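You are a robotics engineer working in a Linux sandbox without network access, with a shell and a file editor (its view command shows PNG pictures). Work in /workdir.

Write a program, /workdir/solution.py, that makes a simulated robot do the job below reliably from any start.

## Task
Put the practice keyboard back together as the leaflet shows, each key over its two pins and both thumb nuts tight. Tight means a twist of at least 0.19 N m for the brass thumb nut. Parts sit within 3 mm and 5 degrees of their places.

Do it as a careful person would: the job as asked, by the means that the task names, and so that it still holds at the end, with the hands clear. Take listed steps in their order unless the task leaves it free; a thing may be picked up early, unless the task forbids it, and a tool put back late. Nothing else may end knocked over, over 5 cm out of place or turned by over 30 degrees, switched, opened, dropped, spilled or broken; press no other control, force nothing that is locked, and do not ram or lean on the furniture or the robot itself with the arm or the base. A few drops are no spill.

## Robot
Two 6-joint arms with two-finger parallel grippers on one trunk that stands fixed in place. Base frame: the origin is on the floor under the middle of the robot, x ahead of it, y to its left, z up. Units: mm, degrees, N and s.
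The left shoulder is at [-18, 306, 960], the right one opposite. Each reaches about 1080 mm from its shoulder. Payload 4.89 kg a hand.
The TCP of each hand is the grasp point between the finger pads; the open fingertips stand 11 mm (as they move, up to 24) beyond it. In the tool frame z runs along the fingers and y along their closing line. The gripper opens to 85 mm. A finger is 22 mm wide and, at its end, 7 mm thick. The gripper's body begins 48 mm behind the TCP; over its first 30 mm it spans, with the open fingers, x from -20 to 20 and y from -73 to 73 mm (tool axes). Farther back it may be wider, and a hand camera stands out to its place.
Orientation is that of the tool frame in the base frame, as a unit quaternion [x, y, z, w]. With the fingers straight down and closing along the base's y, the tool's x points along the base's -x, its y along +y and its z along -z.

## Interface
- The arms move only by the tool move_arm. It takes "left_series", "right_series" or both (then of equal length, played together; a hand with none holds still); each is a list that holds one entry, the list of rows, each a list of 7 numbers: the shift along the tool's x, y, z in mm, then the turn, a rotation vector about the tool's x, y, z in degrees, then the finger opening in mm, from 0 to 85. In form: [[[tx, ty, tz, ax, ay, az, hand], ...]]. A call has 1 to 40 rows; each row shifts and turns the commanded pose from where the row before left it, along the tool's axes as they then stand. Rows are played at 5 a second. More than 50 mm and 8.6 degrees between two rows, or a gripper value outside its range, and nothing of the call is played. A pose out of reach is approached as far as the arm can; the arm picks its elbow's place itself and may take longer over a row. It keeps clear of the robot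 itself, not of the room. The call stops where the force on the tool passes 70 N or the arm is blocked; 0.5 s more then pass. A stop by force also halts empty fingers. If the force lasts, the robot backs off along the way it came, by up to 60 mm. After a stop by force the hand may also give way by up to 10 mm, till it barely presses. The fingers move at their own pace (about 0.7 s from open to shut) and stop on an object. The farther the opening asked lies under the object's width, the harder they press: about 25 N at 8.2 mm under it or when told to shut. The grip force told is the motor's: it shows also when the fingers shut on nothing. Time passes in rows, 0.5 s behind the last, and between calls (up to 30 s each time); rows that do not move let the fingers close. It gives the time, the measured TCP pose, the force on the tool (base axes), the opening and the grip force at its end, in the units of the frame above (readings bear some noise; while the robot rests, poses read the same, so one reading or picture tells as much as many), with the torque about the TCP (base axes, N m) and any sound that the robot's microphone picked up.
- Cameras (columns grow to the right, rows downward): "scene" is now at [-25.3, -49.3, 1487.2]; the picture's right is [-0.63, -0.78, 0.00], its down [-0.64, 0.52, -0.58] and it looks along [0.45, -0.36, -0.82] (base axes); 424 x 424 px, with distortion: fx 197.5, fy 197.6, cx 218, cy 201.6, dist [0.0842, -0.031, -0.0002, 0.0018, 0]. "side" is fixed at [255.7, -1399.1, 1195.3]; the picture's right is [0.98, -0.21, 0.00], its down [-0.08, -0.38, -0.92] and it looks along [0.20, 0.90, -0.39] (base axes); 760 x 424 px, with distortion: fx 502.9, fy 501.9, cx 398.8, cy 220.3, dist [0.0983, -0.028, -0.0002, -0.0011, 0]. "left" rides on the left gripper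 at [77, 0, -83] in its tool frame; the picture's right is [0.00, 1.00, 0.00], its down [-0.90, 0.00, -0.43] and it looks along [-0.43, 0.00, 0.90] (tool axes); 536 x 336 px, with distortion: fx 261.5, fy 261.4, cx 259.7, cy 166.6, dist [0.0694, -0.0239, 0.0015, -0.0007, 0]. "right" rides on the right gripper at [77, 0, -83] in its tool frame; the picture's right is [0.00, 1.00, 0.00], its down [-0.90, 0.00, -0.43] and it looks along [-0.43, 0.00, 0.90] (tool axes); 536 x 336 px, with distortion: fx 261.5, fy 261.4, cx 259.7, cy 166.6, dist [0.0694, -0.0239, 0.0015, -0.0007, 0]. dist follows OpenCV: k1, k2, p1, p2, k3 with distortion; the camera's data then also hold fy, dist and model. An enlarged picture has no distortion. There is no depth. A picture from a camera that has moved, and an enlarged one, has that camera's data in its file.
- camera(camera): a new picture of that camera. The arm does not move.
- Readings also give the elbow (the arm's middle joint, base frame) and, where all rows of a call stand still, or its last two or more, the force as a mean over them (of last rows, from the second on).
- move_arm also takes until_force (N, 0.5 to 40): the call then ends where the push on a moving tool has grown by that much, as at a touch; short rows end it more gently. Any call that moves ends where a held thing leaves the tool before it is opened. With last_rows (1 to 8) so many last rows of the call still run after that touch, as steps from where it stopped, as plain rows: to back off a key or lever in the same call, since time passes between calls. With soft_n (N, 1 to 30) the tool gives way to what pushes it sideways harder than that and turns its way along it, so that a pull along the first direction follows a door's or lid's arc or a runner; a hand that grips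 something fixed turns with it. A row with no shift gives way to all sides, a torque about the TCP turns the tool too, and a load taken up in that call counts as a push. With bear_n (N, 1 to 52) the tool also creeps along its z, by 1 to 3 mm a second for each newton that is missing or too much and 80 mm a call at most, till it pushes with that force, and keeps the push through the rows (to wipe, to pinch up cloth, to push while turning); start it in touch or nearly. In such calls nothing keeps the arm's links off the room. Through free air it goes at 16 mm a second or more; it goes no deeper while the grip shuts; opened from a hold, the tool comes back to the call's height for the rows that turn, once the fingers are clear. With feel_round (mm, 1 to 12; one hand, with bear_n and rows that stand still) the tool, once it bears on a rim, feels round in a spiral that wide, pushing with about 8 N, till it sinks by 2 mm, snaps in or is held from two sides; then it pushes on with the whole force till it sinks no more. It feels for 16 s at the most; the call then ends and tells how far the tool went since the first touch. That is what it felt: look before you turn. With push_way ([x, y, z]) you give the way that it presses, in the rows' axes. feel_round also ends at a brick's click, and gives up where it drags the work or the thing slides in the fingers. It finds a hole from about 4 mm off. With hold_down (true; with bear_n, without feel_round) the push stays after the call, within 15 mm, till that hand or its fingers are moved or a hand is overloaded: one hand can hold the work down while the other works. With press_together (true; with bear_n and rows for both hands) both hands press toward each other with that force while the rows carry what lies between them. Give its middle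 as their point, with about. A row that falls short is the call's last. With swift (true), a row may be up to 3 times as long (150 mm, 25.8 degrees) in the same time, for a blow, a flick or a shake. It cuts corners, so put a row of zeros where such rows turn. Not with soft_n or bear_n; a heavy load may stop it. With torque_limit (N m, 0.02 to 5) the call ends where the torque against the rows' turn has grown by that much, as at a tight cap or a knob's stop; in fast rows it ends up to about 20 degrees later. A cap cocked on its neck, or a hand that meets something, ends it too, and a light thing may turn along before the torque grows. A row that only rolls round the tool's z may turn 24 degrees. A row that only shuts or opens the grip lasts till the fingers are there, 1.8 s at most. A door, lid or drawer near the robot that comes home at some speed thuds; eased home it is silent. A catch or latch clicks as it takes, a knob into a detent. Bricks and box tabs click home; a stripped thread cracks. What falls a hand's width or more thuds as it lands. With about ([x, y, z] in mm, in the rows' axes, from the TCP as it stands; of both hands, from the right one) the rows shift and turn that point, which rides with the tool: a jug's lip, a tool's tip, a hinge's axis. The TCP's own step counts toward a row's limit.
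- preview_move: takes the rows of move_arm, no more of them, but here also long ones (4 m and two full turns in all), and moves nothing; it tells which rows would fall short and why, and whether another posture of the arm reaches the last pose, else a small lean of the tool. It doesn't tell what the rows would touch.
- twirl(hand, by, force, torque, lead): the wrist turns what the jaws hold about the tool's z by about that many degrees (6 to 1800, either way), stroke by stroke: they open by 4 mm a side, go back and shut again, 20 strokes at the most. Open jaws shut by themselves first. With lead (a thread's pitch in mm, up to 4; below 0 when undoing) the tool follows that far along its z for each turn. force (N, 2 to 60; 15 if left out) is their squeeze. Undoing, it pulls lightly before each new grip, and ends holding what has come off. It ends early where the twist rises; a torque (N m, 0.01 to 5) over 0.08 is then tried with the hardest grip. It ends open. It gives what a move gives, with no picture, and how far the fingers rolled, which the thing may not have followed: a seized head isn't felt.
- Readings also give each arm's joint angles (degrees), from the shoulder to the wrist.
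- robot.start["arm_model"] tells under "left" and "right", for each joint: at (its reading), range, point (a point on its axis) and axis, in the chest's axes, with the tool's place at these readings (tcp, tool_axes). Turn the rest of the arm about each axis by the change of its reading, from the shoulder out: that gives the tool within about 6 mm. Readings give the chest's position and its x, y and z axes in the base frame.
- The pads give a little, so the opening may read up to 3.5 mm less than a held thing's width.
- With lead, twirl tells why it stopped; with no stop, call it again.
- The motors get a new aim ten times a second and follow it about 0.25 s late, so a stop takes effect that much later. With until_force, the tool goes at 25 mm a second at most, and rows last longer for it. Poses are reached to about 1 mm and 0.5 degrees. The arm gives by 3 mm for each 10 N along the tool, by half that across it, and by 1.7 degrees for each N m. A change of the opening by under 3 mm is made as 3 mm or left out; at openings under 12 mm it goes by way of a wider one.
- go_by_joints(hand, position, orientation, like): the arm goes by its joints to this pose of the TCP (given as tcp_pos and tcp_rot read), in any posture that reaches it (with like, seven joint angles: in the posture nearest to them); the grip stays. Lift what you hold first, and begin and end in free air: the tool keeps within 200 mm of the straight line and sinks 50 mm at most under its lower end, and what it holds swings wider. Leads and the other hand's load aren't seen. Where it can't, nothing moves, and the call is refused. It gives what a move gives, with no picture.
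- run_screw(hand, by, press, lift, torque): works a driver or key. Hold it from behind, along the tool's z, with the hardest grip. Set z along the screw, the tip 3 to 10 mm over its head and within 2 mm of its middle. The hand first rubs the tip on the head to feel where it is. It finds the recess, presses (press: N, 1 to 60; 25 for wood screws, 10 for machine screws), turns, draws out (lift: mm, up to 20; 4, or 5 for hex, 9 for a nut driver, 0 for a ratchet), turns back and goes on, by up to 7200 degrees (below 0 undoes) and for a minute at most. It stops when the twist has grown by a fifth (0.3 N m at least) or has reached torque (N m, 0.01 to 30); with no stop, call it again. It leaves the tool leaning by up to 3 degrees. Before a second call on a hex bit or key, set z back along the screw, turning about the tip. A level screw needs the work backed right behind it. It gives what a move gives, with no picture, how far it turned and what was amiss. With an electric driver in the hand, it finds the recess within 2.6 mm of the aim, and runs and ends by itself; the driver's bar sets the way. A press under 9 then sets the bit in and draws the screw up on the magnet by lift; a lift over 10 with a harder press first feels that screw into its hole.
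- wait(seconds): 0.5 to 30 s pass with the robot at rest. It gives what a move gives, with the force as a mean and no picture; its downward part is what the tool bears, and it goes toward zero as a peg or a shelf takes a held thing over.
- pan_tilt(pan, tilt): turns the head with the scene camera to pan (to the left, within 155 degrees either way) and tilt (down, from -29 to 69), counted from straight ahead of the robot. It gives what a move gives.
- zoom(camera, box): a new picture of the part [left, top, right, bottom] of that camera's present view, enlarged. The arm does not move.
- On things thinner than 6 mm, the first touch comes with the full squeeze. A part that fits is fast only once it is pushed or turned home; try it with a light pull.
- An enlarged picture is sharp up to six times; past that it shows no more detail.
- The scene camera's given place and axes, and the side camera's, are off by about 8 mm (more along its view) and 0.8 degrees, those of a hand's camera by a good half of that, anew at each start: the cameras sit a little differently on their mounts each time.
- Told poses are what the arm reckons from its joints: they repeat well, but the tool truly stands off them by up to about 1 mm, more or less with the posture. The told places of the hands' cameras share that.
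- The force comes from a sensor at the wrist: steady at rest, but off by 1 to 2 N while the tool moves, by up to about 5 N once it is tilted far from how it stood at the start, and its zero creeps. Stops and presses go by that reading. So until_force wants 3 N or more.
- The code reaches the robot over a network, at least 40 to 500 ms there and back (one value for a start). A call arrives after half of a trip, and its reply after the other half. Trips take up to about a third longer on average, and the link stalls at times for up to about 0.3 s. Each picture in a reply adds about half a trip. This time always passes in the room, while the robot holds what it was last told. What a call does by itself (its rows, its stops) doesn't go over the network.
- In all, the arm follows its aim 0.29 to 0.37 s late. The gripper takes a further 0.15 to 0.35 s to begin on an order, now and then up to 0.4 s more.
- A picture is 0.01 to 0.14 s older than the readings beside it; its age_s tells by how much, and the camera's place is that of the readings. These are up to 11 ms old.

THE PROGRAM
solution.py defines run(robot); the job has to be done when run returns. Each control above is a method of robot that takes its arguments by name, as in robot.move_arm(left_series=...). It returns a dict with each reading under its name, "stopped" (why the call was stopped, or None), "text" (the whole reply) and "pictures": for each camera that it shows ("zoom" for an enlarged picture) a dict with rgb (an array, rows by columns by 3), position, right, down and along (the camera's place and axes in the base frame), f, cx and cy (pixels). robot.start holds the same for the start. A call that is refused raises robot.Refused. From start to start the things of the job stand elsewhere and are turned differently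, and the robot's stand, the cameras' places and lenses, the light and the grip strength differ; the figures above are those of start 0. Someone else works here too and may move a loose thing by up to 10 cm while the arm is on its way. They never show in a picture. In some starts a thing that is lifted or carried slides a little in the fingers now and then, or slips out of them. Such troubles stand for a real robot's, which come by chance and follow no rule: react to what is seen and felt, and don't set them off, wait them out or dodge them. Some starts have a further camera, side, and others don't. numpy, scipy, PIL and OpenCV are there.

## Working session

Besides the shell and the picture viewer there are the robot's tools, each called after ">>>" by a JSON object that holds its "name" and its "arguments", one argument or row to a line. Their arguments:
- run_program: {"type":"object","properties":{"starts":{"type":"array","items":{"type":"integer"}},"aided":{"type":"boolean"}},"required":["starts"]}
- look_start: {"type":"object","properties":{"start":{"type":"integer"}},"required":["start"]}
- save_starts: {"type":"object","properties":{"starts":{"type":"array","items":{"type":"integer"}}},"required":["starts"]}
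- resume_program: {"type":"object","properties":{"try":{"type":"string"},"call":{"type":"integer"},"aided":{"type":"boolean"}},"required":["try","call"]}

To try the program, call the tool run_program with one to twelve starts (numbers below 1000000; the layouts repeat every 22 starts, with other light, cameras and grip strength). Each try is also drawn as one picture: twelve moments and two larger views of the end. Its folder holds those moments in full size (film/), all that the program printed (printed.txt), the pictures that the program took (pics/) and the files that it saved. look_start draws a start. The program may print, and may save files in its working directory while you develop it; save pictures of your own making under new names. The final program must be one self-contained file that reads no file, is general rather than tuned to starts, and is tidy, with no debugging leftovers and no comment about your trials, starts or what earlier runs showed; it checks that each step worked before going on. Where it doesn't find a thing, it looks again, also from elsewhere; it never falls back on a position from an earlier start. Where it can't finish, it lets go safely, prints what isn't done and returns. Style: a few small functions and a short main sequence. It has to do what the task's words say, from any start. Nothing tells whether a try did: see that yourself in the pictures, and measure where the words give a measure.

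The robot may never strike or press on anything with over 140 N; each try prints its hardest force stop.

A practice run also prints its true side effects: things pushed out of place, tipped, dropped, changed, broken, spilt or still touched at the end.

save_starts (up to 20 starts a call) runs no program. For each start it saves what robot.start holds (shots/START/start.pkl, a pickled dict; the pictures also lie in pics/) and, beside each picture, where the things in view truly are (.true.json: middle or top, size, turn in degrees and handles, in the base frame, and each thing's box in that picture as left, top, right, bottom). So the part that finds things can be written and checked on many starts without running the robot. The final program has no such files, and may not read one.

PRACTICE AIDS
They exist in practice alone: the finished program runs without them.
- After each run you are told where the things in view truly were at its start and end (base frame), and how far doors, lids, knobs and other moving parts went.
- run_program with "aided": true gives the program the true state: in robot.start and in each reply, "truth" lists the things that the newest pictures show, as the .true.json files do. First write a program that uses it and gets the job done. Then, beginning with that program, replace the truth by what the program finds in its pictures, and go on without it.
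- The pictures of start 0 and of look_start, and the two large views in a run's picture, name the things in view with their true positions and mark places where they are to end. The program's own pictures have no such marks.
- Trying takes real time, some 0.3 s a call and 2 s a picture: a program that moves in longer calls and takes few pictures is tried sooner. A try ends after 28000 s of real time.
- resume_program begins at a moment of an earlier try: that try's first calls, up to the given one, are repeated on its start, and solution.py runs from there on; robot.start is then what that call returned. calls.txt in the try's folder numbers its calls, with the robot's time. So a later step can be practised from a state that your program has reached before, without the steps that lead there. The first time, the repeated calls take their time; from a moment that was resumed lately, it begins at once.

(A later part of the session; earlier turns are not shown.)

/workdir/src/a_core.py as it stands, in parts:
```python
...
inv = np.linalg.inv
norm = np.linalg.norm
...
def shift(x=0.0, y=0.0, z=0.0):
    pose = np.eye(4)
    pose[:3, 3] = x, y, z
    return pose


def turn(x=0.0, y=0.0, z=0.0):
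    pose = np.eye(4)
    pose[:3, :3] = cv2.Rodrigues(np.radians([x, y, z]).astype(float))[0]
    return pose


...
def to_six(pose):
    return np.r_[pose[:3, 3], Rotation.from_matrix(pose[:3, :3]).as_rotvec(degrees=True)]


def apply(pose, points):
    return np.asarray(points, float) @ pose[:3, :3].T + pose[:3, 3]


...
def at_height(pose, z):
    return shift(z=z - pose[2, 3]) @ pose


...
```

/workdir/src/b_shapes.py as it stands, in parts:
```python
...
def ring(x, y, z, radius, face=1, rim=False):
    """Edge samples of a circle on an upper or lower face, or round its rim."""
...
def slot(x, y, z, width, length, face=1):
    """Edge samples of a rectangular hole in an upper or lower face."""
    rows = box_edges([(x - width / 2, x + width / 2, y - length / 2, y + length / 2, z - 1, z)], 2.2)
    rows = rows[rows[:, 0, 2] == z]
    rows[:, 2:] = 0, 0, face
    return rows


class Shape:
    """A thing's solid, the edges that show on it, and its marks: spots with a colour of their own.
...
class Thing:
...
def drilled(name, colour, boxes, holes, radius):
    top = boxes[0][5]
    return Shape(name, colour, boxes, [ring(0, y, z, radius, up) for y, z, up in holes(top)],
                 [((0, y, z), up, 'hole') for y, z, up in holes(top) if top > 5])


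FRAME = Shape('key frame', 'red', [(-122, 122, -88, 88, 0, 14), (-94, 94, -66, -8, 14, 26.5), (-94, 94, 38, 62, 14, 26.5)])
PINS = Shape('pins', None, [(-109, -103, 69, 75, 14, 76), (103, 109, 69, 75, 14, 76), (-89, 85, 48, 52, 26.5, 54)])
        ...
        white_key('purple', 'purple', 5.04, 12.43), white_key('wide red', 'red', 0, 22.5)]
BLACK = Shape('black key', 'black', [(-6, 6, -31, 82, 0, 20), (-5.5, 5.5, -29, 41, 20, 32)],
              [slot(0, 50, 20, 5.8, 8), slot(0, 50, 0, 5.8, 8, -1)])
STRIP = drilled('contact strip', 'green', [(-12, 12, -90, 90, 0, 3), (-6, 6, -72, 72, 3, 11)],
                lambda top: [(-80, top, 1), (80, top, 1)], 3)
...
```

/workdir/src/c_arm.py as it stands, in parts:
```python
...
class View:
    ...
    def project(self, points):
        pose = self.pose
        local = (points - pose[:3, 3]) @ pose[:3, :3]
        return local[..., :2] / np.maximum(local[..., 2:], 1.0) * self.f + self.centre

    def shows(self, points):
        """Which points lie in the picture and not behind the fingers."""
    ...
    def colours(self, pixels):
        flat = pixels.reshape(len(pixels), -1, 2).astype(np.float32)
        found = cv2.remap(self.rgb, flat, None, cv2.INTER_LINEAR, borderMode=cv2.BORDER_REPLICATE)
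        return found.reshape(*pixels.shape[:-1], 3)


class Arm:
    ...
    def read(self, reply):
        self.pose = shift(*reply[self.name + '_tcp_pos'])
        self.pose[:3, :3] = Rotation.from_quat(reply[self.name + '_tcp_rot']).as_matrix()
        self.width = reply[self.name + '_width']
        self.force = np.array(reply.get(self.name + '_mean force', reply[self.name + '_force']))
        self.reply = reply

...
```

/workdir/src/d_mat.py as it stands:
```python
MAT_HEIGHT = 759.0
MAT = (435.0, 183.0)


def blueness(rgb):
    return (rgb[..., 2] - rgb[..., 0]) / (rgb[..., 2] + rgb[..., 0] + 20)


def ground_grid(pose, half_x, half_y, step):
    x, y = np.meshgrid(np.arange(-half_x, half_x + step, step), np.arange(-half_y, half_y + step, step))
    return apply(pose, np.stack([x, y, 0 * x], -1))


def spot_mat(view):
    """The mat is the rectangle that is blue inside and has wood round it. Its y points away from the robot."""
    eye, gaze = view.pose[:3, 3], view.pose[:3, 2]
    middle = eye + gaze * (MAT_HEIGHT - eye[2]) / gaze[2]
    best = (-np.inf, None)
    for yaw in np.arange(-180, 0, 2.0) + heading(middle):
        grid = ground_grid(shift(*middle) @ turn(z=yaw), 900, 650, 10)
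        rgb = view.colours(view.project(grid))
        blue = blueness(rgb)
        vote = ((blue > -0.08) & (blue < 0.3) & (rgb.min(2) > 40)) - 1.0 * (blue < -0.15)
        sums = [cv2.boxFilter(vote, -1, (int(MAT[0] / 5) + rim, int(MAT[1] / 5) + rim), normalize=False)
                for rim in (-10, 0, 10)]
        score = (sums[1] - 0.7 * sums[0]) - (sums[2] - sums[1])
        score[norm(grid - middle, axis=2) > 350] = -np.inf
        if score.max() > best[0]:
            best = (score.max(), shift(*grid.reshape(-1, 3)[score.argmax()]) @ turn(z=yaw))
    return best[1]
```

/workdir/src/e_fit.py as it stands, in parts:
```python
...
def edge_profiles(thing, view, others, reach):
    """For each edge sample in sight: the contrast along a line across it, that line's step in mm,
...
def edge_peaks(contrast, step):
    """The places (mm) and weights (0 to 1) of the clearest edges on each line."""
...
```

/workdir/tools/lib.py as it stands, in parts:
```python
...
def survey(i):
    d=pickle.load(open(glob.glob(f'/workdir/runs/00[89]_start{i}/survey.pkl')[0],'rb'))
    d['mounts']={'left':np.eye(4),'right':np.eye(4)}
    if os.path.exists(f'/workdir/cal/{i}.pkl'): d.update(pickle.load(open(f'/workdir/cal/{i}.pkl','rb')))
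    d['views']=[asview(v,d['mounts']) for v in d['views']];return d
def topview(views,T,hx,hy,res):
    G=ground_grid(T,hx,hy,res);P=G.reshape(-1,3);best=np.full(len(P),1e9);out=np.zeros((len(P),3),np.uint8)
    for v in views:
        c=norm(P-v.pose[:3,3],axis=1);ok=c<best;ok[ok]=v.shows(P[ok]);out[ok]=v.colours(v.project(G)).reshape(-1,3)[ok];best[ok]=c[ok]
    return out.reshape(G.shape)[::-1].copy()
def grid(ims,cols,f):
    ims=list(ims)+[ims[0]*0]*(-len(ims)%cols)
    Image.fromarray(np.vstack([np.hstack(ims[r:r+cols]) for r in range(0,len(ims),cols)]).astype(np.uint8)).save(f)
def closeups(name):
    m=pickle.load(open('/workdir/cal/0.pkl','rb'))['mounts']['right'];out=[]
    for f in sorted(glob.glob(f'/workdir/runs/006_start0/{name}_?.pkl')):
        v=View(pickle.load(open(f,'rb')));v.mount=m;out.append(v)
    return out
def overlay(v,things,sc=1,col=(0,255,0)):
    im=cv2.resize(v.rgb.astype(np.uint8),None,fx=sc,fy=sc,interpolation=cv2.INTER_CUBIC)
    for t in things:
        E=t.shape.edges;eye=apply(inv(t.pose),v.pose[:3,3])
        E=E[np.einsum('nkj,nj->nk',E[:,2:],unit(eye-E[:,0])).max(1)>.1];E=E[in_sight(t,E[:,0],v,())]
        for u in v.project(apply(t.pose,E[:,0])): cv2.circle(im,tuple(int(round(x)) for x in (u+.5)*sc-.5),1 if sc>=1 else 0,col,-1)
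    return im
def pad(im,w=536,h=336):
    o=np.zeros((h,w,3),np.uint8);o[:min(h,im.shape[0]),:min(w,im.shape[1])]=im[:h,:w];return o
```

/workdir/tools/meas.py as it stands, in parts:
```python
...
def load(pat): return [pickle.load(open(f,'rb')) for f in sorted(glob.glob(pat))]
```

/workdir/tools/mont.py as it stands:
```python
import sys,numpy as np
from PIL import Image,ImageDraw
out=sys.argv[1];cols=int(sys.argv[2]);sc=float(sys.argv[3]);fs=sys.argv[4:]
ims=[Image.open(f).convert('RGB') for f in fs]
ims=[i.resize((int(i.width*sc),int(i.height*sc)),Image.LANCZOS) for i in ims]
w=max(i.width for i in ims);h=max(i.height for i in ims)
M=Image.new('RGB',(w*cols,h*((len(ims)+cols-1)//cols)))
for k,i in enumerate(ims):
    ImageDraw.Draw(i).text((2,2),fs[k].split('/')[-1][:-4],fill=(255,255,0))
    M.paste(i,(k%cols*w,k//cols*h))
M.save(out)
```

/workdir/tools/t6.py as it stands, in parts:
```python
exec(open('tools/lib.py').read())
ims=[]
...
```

View /workdir/view/m.png

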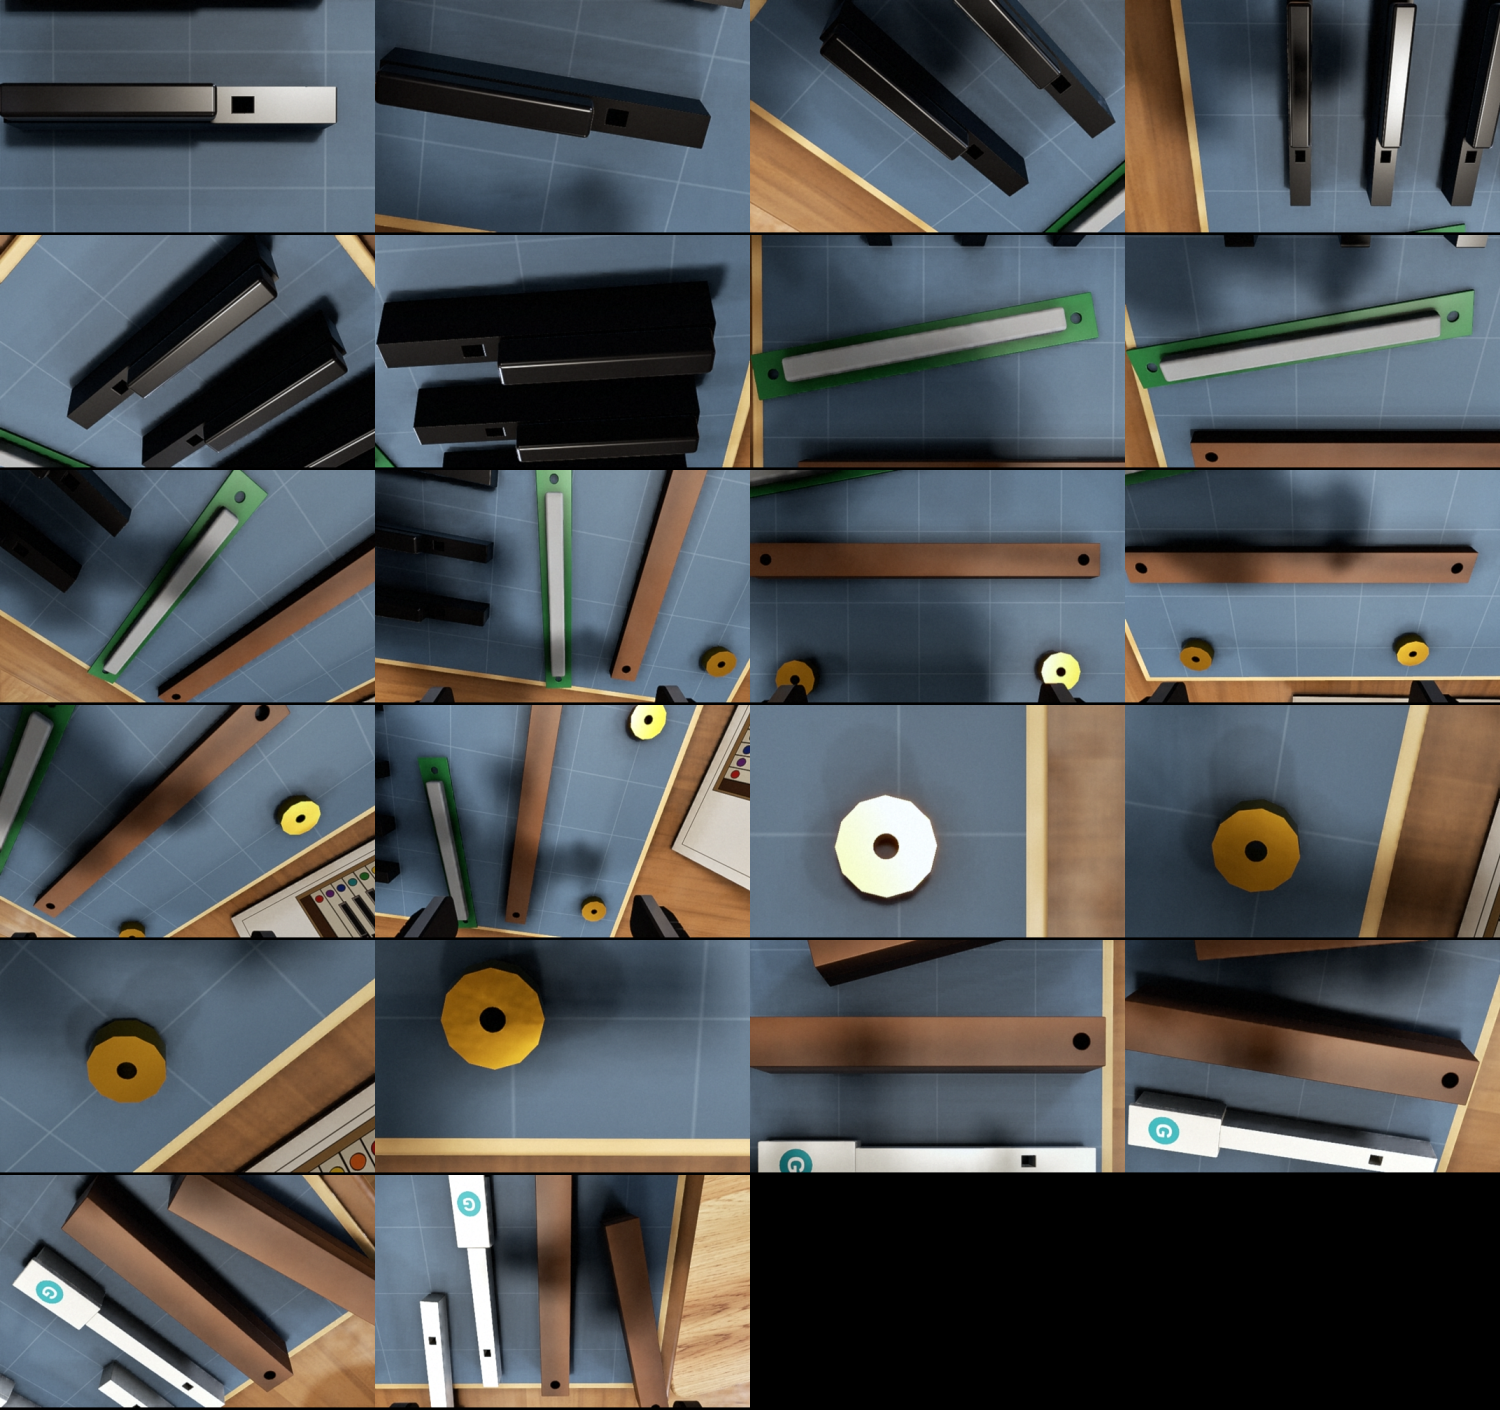

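```bash
cd /workdir; cat > tools/t7.py <<'E'
exec(open('tools/lib.py').read())
def sharp(t,V):
    s=0;n=0
    for v in V:
        g,_=fit(t,[v],(.6,.6,.6,.2,.2,.2),searches=0)
        p=edge_profiles(g,v,(),2.5)
        if not p: continue
        pl,w=edge_peaks(p[0],p[1]);s+=(w*np.exp(-.5*(pl/.3)**2)).max(1).sum();n+=len(pl)
    return s/n
def scan(name,make,x,pose,names,rounds=2):
    V=closeups(name);x=np.array(x,float)
    t,s=fit(Thing(make(*x),pose),V,(10,10,2,1,1,4),searches=3);print(name,'start',s,t.middle)
    for r in range(rounds):
        for k in range(len(x)):
            res=[]
            for dv in (np.arange(-3,3.1,.5) if r==0 else np.arange(-1,1.1,.25)):
                y=x.copy();y[k]+=dv
                try: g,_=fit(Thing(make(*y),t.pose),V,(2,2,2,1,1,1),searches=0);res.append((sharp(g,V),dv,g))
                except Exception as e: pass
            b=max(res,key=lambda r:r[0]);x[k]+=b[1];t=b[2]
        print(dict(zip(names,x.tolist())),round(b[0],3),t.pose[:3,3],to_six(t.pose)[3:])
    return t,V
def at(x,y,yaw,sh): return shift(x,y,759)@turn(z=yaw)@shift(0,-sh,0)
ims=[]
for name,make,x,pose,names in [
 ('black',lambda w,a,b,c,y0:Shape('b','b',[(-w,w,y0,82,0,20),(-c,c,a,b,20,32)],[slot(0,50,20,5.8,8)],spacing=4),[6,-29,41,5.5,-31],at(374,-899,-90,25.5),'w a b c y0'.split()),
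 ('strip',lambda t,l,w,h,r:drilled('s','g',[(-12,12,-90,90,0,t),(-w,w,-l,l,t,h)],lambda top:[(-80,top,1),(80,top,1)],r),[3,73,6,11,3],at(482,-876,10,0),'t l w h r'.split()),
 ('rail',lambda w,l,h,r:drilled('s','g',[(-w,w,-l,l,0,h)],lambda top:[(-106,top,1),(106,top,1)],r),[11,117,11,4],at(565,-820,0,0),'w l h r'.split()),
 ('cheek',lambda w,h,r,y:drilled('s','g',[(-w,w,-78,82,0,h)],lambda top:[(y,top,1)],r),[11,34,4,72],at(576,-180,-90,2),'w h r y'.split()),
 ('nut',lambda R,h,r:Shape('n','b',[(-9,9,-9,9,0,h),(-3,3,-12.3,12.3,0,h),(-12.3,12.3,-3,3,0,h)],[ring(0,0,h,R,rim=True),ring(0,0,0,R,-1,rim=True),ring(0,0,h,r)],solid=False),[12.8,12,3.25],at(635,-720,0,0),'R h r'.split())]:
    t,V=scan(name,make,x,pose,names)
    ims+=[pad(overlay(v,[t])) for v in V[1:3]]
    if name=='black': ims+=[pad(overlay(v,[t])) for v in V[4:6]]
grid(ims,3,'view/m.png')
E
time python tools/t7.py
```

```text
black start 0.7744569049514943 [ 373.43 -899.09  774.77]
{'w': 6.0, 'a': -29.5, 'b': 40.5, 'c': 4.0, 'y0': -30.5} 0.804 [ 347.83 -899.06  759.24] [ -0.23   0.17 -90.1 ]
{'w': 6.0, 'a': -29.25, 'b': 41.25, 'c': 4.0, 'y0': -30.5} 0.813 [ 347.79 -899.05  759.23] [ -0.2    0.15 -90.11]
strip start 0.8053850461795504 [ 482.11 -876.13  762.92]
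{'t': 3.5, 'l': 72.0, 'w': 6.0, 'h': 11.0, 'r': 3.0} 0.778 [ 481.95 -876.06  757.2 ] [-0.19  1.39 10.43]
{'t': 3.5, 'l': 72.0, 'w': 6.0, 'h': 11.0, 'r': 3.0} 0.778 [ 481.95 -876.06  757.2 ] [-0.19  1.39 10.43]
rail start 0.8334705757514456 [ 551.83 -822.27  765.48]
{'w': 11.0, 'l': 117.0, 'h': 11.0, 'r': 3.5} 0.815 [ 551.75 -822.25  760.01] [-0.02  0.86 -0.14]
{'w': 11.0, 'l': 117.0, 'h': 11.25, 'r': 3.75} 0.828 [ 551.76 -822.31  759.78] [ 0.02  0.8  -0.14]
cheek start 0.7664304505153484 [ 576.27 -179.34  776.19]
{'w': 11.0, 'h': 34.5, 'r': 3.5, 'y': 71.5} 0.763 [ 574.44 -179.5   758.73] [ -0.25  -0.19 -90.16]
{'w': 10.75, 'h': 35.25, 'r': 3.75, 'y': 71.25} 0.8 [ 574.51 -179.44  758.08] [ -0.35  -0.15 -90.19]
nut start 0.8167651117638005 [ 627.42 -731.71  764.63]
{'R': 12.8, 'h': 10.0, 'r': 3.25} 0.872 [ 627.39 -731.61  760.62] [ 0.22  0.37 -0.  ]
{'R': 12.8, 'h': 9.75, 'r': 3.25} 0.872 [ 627.38 -731.57  760.85] [ 0.44  0.4  -0.  ]
real	0m18.132s
user	0m19.047s
sys	0m0.088s
```

View /workdir/view/m.png

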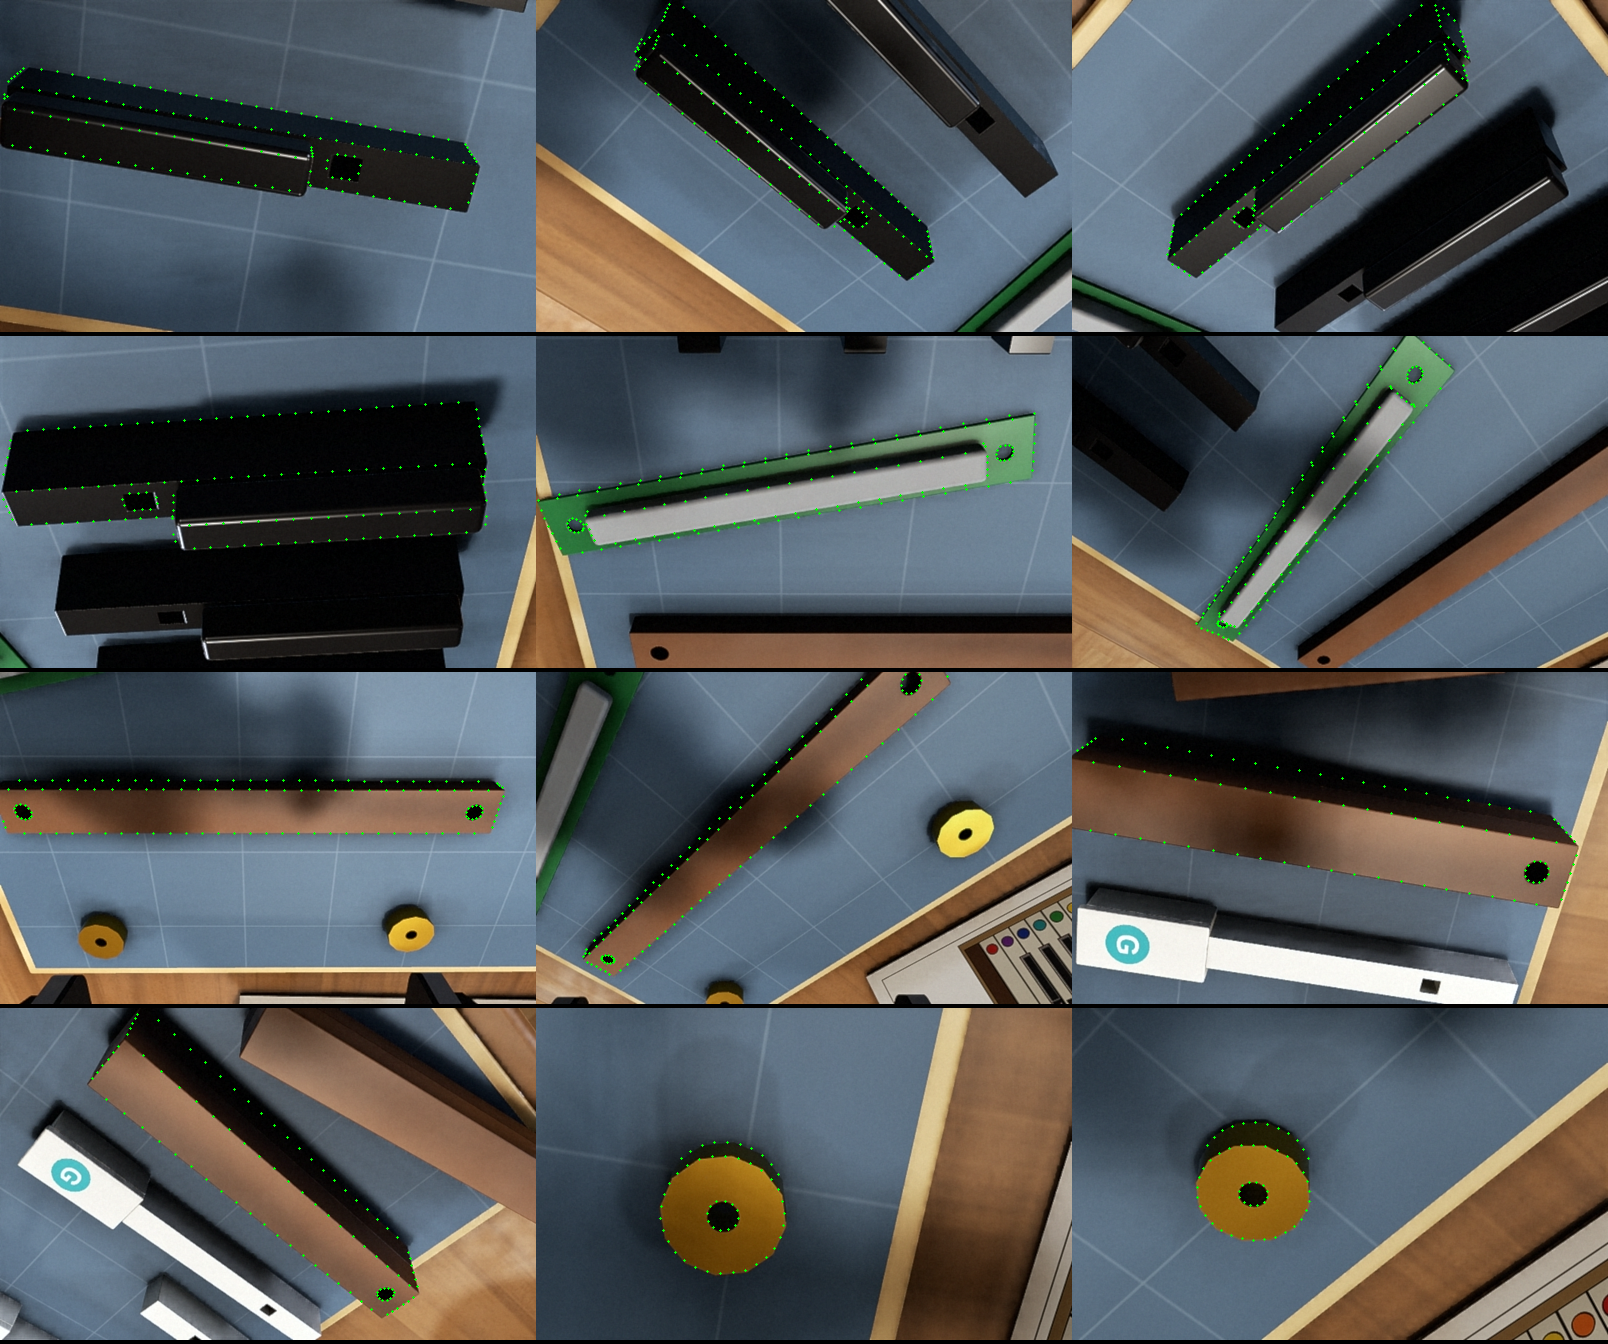

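```bash
cd /workdir; python - <<'E'
import re
s=open('src/b_shapes.py').read()
s=s.replace("""(-5.5, 5.5, -29, 41, 20, 32)],
              [slot(0, 50, 20, 5.8, 8), slot(0, 50, 0, 5.8, 8, -1)])""","""(-5.5, 5.5, -30, 42, 20, 31)],
              [slot(0, 6, 32, 8, 69), slot(0, 50, 20, 5.8, 8), slot(0, 50, 0, 5.8, 8, -1)])""")
s=s.replace("(-12, 12, -90, 90, 0, 3), (-6, 6, -72, 72, 3, 11)","(-12, 12, -90, 90, 0, 1.8), (-6, 6, -72, 72, 1.8, 9.8)")
s=s.replace("z - 1, z)], 2.2)","z - 1, z)], max(2.2, length / 8))")
open('src/b_shapes.py','w').write(s)
E
cat > tools/t8.py <<'E'
exec(open('tools/lib.py').read())
import warnings;warnings.simplefilter('ignore')
ims=[]
for i in map(int,sys.argv[1:]):
    d=survey(i);V=[v for v in d['views'] if v.tag=='survey']
    G=ground_grid(at_height(d['mat'],775)@shift(0,30,0),560,290,2);S=[]
    for v in V:
        c=v.colours(v.project(G));ok=v.shows(G.reshape(-1,3)).reshape(G.shape[:2])
        m=c[ok&(blueness(c)>.03)&(c.min(2)>40)&(c.max(2)<230)];m=np.percentile(m,60,axis=0);print(i,v.arm,m)
        c=c/m*[100,125,150];c[~ok]=np.nan;S.append(c)
    M=np.nan_to_num(np.nanmedian(S,0))+5
    a=np.log(M[...,0]/M[...,1]);b=np.log(M[...,1]/M[...,2])
    ims+=[M.clip(0,255)[::-1],cv2.applyColorMap(((b+.4)*200).clip(0,255).astype(np.uint8),cv2.COLORMAP_TURBO)[::-1,:,::-1],np.repeat(np.isfinite(S).sum(0)[::-1,:,:1]*30,3,2).clip(0,255)]
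grid(ims,3,'view/m.png')
E
python tools/t8.py 2 5 12 13 | awk 'NR<=10 || NR%3==0'
```

```text
2 right [104.43 114.66 119.62]
2 right [104.   114.88 120.34]
2 right [105.72 116.31 121.62]
2 right [101.62 112.51 118.08]
2 right [ 92.69 102.61 107.23]
2 right [ 95.62 104.86 108.97]
2 right [ 92.71 101.68 105.76]
2 right [ 98.79 108.   112.41]
2 right [ 94.97 103.26 107.76]
2 left [ 98.36 105.47 109.11]
5 right [122.5  146.97 161.52]
5 right [113.12 139.39 155.88]
5 right [110.84 134.67 149.5 ]
12 right [121.71 135.56 141.66]
12 right [112.96 126.09 132.16]
12 right [113.41 126.06 131.84]
12 left [127.98 138.21 141.76]
13 right [104.04 118.88 121.29]
13 right [ 96.56 110.53 112.65]
13 left [106.26 118.72 121.22]
```

View /workdir/view/m.png

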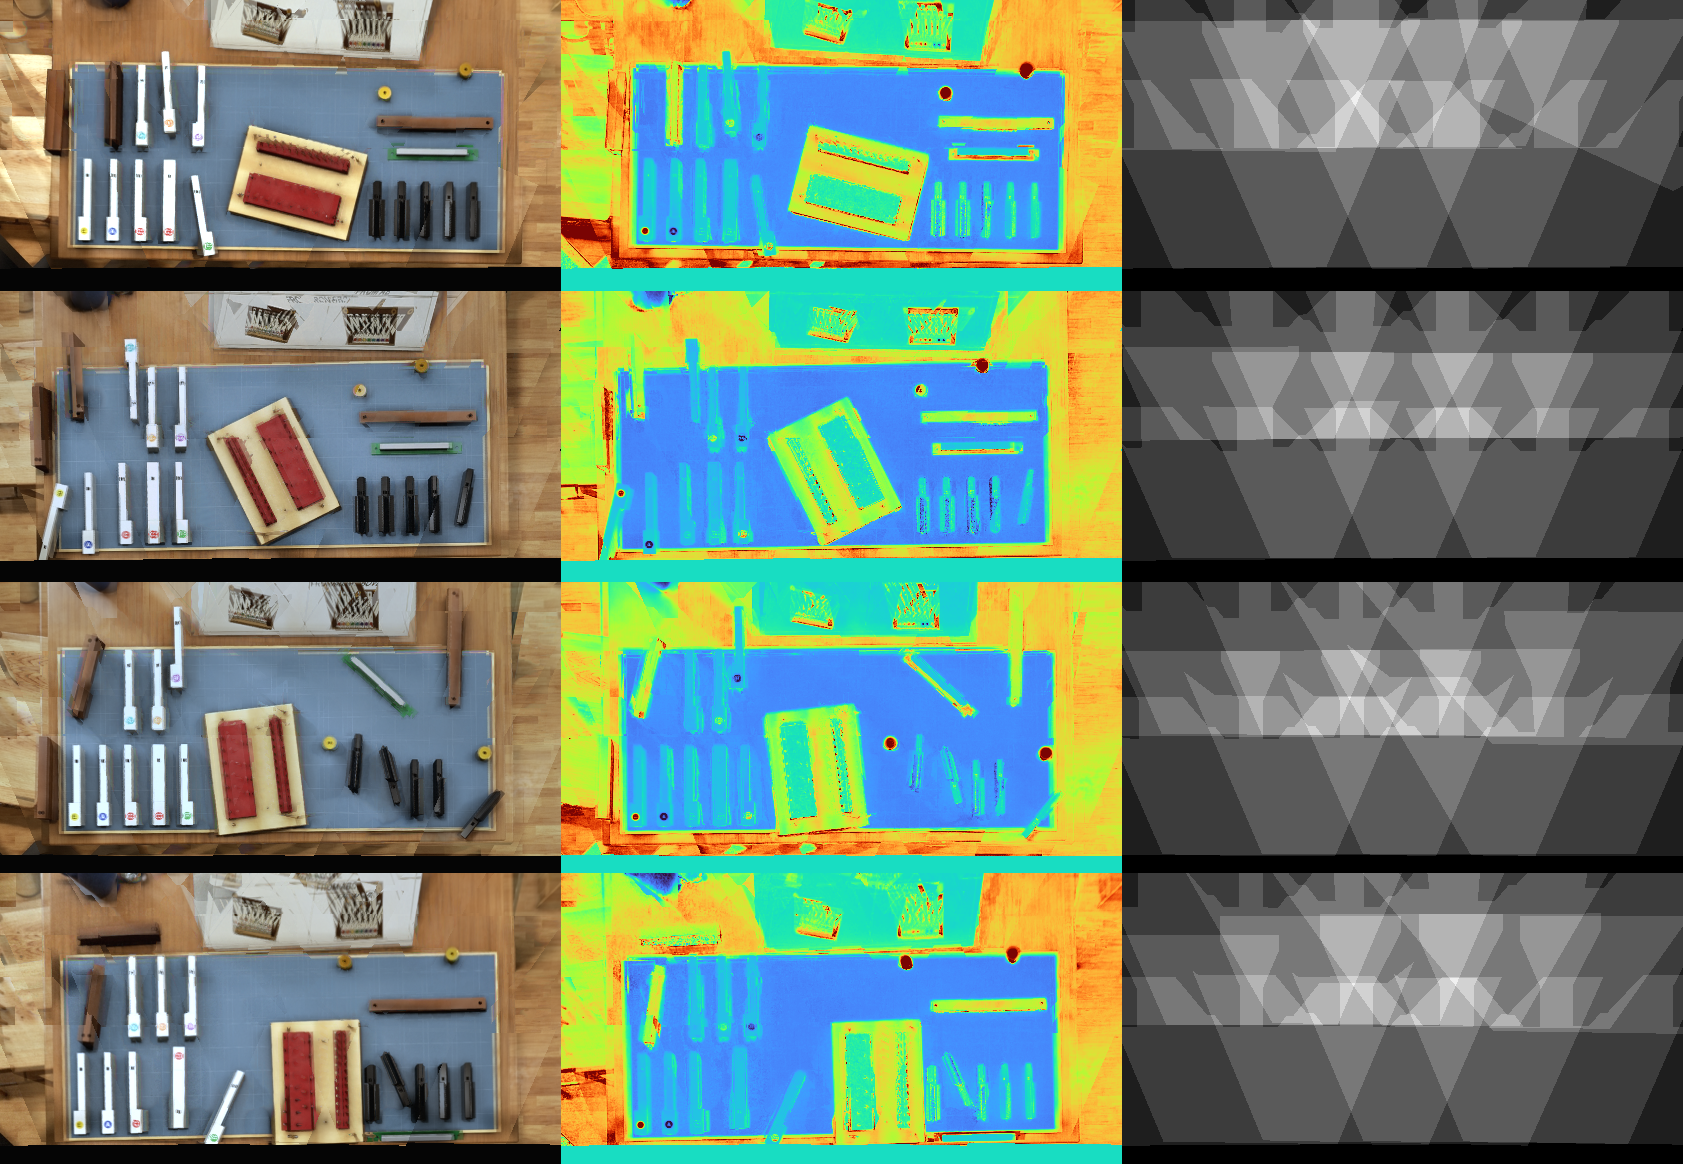

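```bash
cd /workdir; cat > tools/t9.py <<'E'
exec(open('tools/lib.py').read())
ims=[]
for i,px,py in [(2,57,110),(5,42,137),(12,47,195),(13,120,66),(13,413,264)]:
    d=survey(i);V=[v for v in d['views'] if v.tag=='survey']
    P=apply(at_height(d['mat'],770),[px*2-560,320-py*2,0])
    V=sorted([v for v in V if v.shows(P[None])[0]],key=lambda v:norm(v.pose[:3,3]-P))
    for v in (V*4)[:4]:
        c=v.project(P);im=cv2.getRectSubPix(v.rgb.astype(np.uint8),(180,150),tuple(map(float,c)))
        ims.append(cv2.resize(im,None,fx=2,fy=2,interpolation=cv2.INTER_CUBIC))
grid(ims,4,'view/m.png')
E
python tools/t9.py
```

```text
(no output)
```

View /workdir/view/m.png

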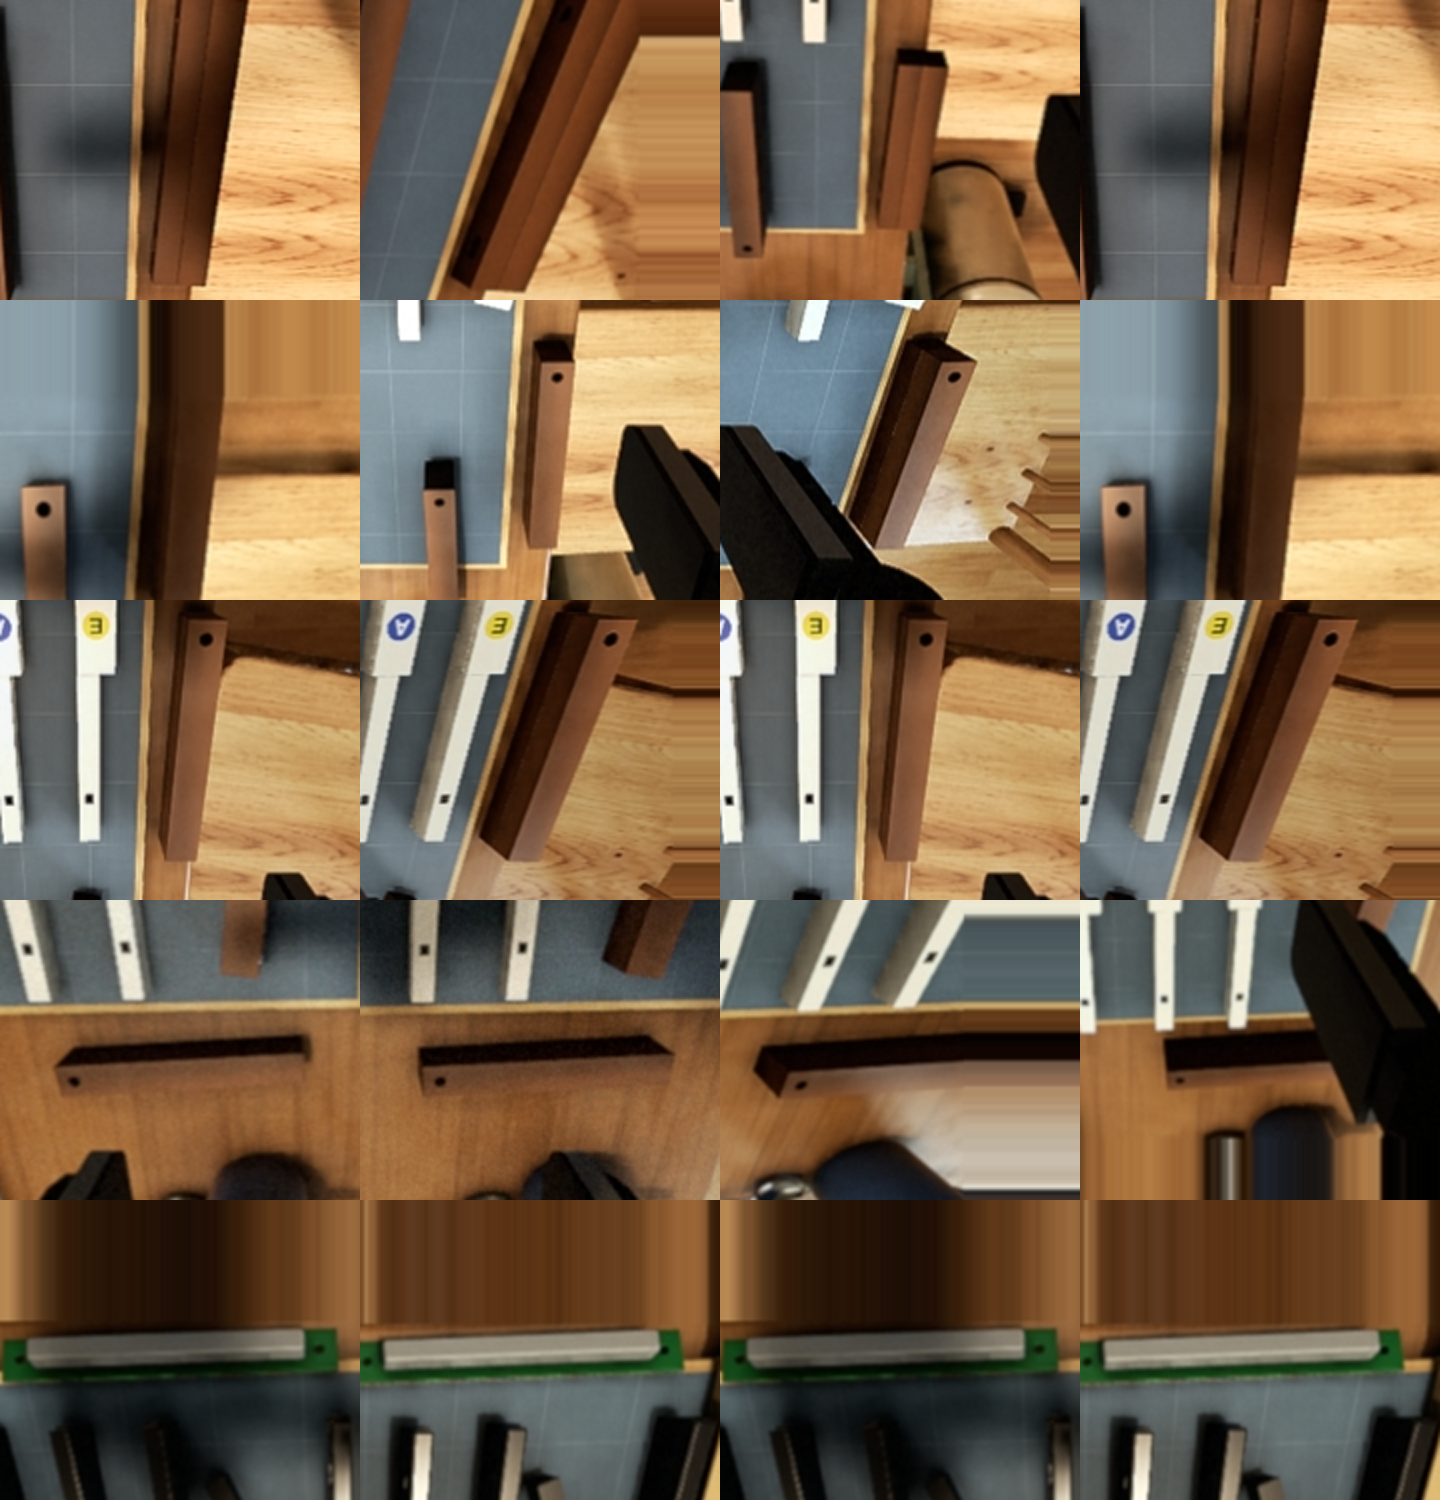

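```bash
cd /workdir
cat > tools/t10.py <<'E'
exec(open('tools/lib.py').read())
def mk(a,b,w): return Shape('mat',None,[(-a,a,-b,b,-9,0)],[slot(0,0,0,2*(a-w),2*(b-w))],spacing=25)
for i in (0,4,5,11):
    d=survey(i);V=[v for v in d['views'] if v.tag=='survey']
    T=at_height(d['mat'],759)
    # blue region extents
    im=topview(V,T,520,260,1)[::-1].astype(float);m=(blueness(im)>0.0).astype(np.uint8)
    m=cv2.morphologyEx(m,cv2.MORPH_OPEN,np.ones((25,25)));n,l,st,_=cv2.connectedComponentsWithStats(m)
    pts=np.argwhere(np.isin(l,[k for k in range(1,n) if st[k,4]>4000]))[:,::-1].astype(np.float32);r=cv2.minAreaRect(pts);print(i,r)
    ang=(r[2]+45)%90-45
    P=T@shift(r[0][0]-520,r[0][1]-260)@turn(z=ang)
    im=topview(V,P,520,260,.5)[::-1].astype(float)
    for nm,pr,o in(('x',np.median(im[300:740],0),520),('y',np.median(im[:,1100:1800],1),260)):
        g=norm(ndimage.gaussian_filter1d(pr,1.5,axis=0,order=1),axis=1);k=[j for j in range(1,len(g)-1) if g[j]>g[j-1] and g[j]>=g[j+1] and g[j]>3]
        print(nm,[(j*.5-o,int(g[j])) for j in k if abs(j*.5-o)>o-100])
E
python tools/t10.py; python - <<'E'
import json
for i in (0,1,5):
    t=json.load(open(__import__('glob').glob(f'/workdir/shots/{i}/pics/*scene.true.json')[0]))
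    print([x['name'] for x in (t if isinstance(t,list) else t['things'])])
E
```

```text
0 ((527.1888427734375, 255.14254760742188), (366.6405944824219, 866.5872192382812), 88.86074829101562)
x [(-463.5, 7), (-458.5, 4), (-453.0, 6), (-450.5, 6), (-442.5, 5), (-439.5, 31), (-433.5, 23), (434.0, 24), (439.5, 31), (443.0, 3), (480.5, 3), (484.0, 3), (491.0, 3), (494.0, 3), (497.0, 4)]
y [(-212.0, 20), (-206.0, 9), (-204.0, 11), (-200.5, 5), (-198.0, 4), (-194.0, 5), (-189.5, 36), (-187.0, 6), (-184.0, 25), (184.0, 27), (189.5, 29), (211.5, 3), (215.5, 14), (218.0, 12), (225.0, 6), (230.0, 8), (234.0, 9), (239.0, 10)]
4 ((529.8859252929688, 265.51849365234375), (824.330078125, 363.8543701171875), 0.9315565824508667)
x [(-499.0, 10), (-464.5, 3), (-460.0, 22), (-453.5, 17), (-431.0, 5), (-428.5, 13), (422.5, 5), (434.0, 3), (451.0, 10)]
y [(-236.0, 28), (-230.0, 3), (-210.5, 3), (-207.5, 5), (-205.0, 3), (-202.5, 5), (-198.5, 4), (-193.5, 5), (-189.0, 35), (-186.0, 4), (-183.0, 23), (183.5, 28), (188.5, 31), (203.5, 9), (207.5, 30), (214.5, 8), (217.0, 11), (219.5, 20), (226.0, 13), (229.0, 12), (237.0, 11), (246.5, 3)]
5 ((501.42413330078125, 254.9724884033203), (865.760498046875, 367.2857971191406), 0.9045950174331665)
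x [(-480.0, 35), (-476.5, 18), (-469.0, 5), (-455.0, 18), (-448.0, 14), (-440.0, 33), (-434.0, 21), (433.5, 33), (439.0, 45), (442.0, 9), (458.5, 4), (462.0, 4), (469.5, 4), (473.5, 3), (476.0, 17)]
y [(-212.0, 33), (-209.0, 8), (-202.5, 3), (-199.0, 4), (-193.0, 7), (-190.0, 40), (-187.5, 8), (-184.0, 25), (184.0, 32), (189.5, 38), (192.0, 3), (208.0, 4), (213.0, 19), (217.0, 6), (222.5, 8), (225.5, 10), (231.5, 3), (236.0, 4)]
11 ((525.072265625, 253.76950073242188), (363.3367004394531, 862.8058471679688), 89.64849090576172)
x [(-491.0, 3), (-482.5, 17), (-476.5, 14), (-446.0, 3), (-439.5, 19), (-433.5, 17), (420.5, 3), (433.5, 21), (439.5, 27), (444.5, 6), (469.5, 3), (472.5, 3), (476.0, 8)]
y [(-218.5, 43), (-216.0, 5), (-213.5, 10), (-210.0, 15), (-193.5, 8), (-189.5, 32), (-183.5, 23), (183.5, 24), (189.5, 28), (201.0, 5), (205.0, 24), (210.0, 6), (212.5, 3), (215.0, 9), (219.5, 5), (222.0, 5), (229.5, 6)]
['key frame', 'red dot key', 'black key', 'orange dot key', 'black key', 'yellow dot key', 'green dot key', 'black key', 'teal dot key', 'black key', 'blue dot key', 'black key', 'purple dot key', 'wide red dot key', 'contact strip', 'cheek block']
['key frame', 'red dot key', 'black key', 'orange dot key', 'black key', 'yellow dot key', 'green dot key', 'black key', 'teal dot key', 'black key', 'blue dot key', 'black key', 'purple dot key', 'wide red dot key', 'contact strip', 'cheek block']
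['key frame', 'red dot key', 'black key', 'orange dot key', 'black key', 'yellow dot key', 'green dot key', 'black key', 'teal dot key', 'black key', 'blue dot key', 'black key', 'purple dot key', 'wide red dot key', 'contact strip', 'cheek block']
```

```bash
cd /workdir; cat >> src/b_shapes.py <<'E'
E
python - <<'E'
s=open('/workdir/src/b_shapes.py').read()
s=s.replace("FRAME = Shape(","MAT = Shape('mat', None, [(-439.5, 439.5, -189.5, 189.5, -9, 0)], [slot(0, 0, 0, 867.4, 367.4)], spacing=30)\nFRAME = Shape(")
open('/workdir/src/b_shapes.py','w').write(s)
s=open('/workdir/src/d_mat.py').read()
s=s.replace("MAT = (435.0, 183.0)\n","").replace("(int(MAT[0] / 5) + rim, int(MAT[1] / 5) + rim)","tuple(int(side / 10) + rim for side in MAT.size[:2])")
open('/workdir/src/d_mat.py','w').write(s)
E
cat > tools/t10.py <<'E'
exec(open('tools/lib.py').read())
for i in range(22):
    d=survey(i);V=[v for v in d['views'] if v.tag=='survey' and v.arm in d['frames']]
    T=at_height(d['mat'],759);t0=time.time()
    m,s=fit(Thing(MAT,T),V,(12,12,.5,.05,.05,1),searches=4);print(i,round(s,2),to_six(inv(T)@m.pose),round(time.time()-t0,1))
    c=pickle.load(open(f'cal/{i}.pkl','rb'));c['matfit']=m.pose;pickle.dump(c,open(f'cal/{i}.pkl','wb'))
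E
python tools/t10.py; python tools/mont.py view/m.png 3 1.2 runs/009_start13/pics/000_scene.png runs/009_start12/pics/000_scene.png runs/008_start2/pics/000_scene.png 2>&1 | tail -1; ls runs/009_start13 runs/009_start13/pics | head -20
```

```text
0 0.88 [ 7.33 -4.84 -0.31  0.02 -0.01 -1.16] 0.2
1 0.81 [ 6.39  4.6  -0.58 -0.    0.04  0.01] 0.2
2 0.86 [14.59 10.1  -0.2   0.03 -0.   -0.74] 0.1
3 0.8 [ -3.96 -14.21   0.48   0.05   0.03   0.62] 0.2
4 0.79 [-10.09   5.68  -1.39  -0.04   0.01   0.94] 0.1
5 0.88 [-18.86  -5.38   0.28   0.03   0.03   0.95] 0.2
6 0.8 [14.11 -1.32  0.17  0.06  0.03  0.3 ] 0.2
7 0.85 [-3.55 -3.22  0.33  0.05  0.   -0.71] 0.1
8 0.87 [ -9.55 -15.81   0.26  -0.01   0.04  -0.32] 0.1
9 0.82 [  0.78 -12.84   0.76   0.04  -0.01   0.9 ] 0.1
10 0.87 [ -1.1  -12.55   1.68   0.06   0.    -1.76] 0.1
11 0.84 [ 4.94 -6.16  0.06  0.01  0.03 -0.39] 0.1
12 0.83 [-8.14 11.66 -0.84  0.02  0.02  0.58] 0.1
13 0.79 [  0.44 -17.79   0.29   0.05  -0.07   1.2 ] 0.1
14 0.79 [ 10.5  -14.    -0.53   0.05  -0.     0.26] 0.1
15 0.81 [-7.49  7.07 -0.09  0.06  0.09  0.37] 0.1
16 0.82 [ 4.13 -2.43 -0.81  0.01  0.02 -0.16] 0.1
17 0.87 [ -6.67 -10.62   0.51  -0.02   0.02  -0.13] 0.1
18 0.87 [ -7.19 -21.08  -0.2   -0.03  -0.03   1.21] 0.1
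19 0.83 [12.55 10.5  -0.35  0.07 -0.01  0.57] 0.2
20 0.87 [-12.16   3.44   0.62   0.05   0.06  -0.1 ] 0.1
21 0.86 [14.03 12.12 -1.03  0.03  0.01  0.47] 0.1
runs/009_start13:
calls.txt
film
film.png
pics
printed.txt
solution.py
survey.pkl

runs/009_start13/pics:
000_left.json
000_left.png
000_right.json
000_right.png
000_scene.json
000_scene.png
000_side.json
000_side.png
008_zoom.json
008_zoom.png
```

```bash
cd /workdir; cat > tools/t11.py <<'E'
exec(open('tools/lib.py').read())
ims=[]
for i in (0,2,3,5,9,12,13,16,18,20):
    d=survey(i);V=[v for v in d['views'] if v.tag=='survey']
    im=topview(V,d['matfit']@shift(0,330,-9),560,170,1.4)
    for u in range(-500,501,100): cv2.line(im,(int((u+560)/1.4),235),(int((u+560)/1.4),243),(255,0,0),1)
    for v in range(200,501,50): cv2.line(im,(0,int((500-v)/1.4)),(10,int((500-v)/1.4)),(255,0,0),1)
    cv2.putText(im,str(i),(15,25),0,.9,(255,255,0),2);ims.append(im)
grid(ims,2,'view/m.png')
E
python tools/t11.py
```

```text
(no output)
```

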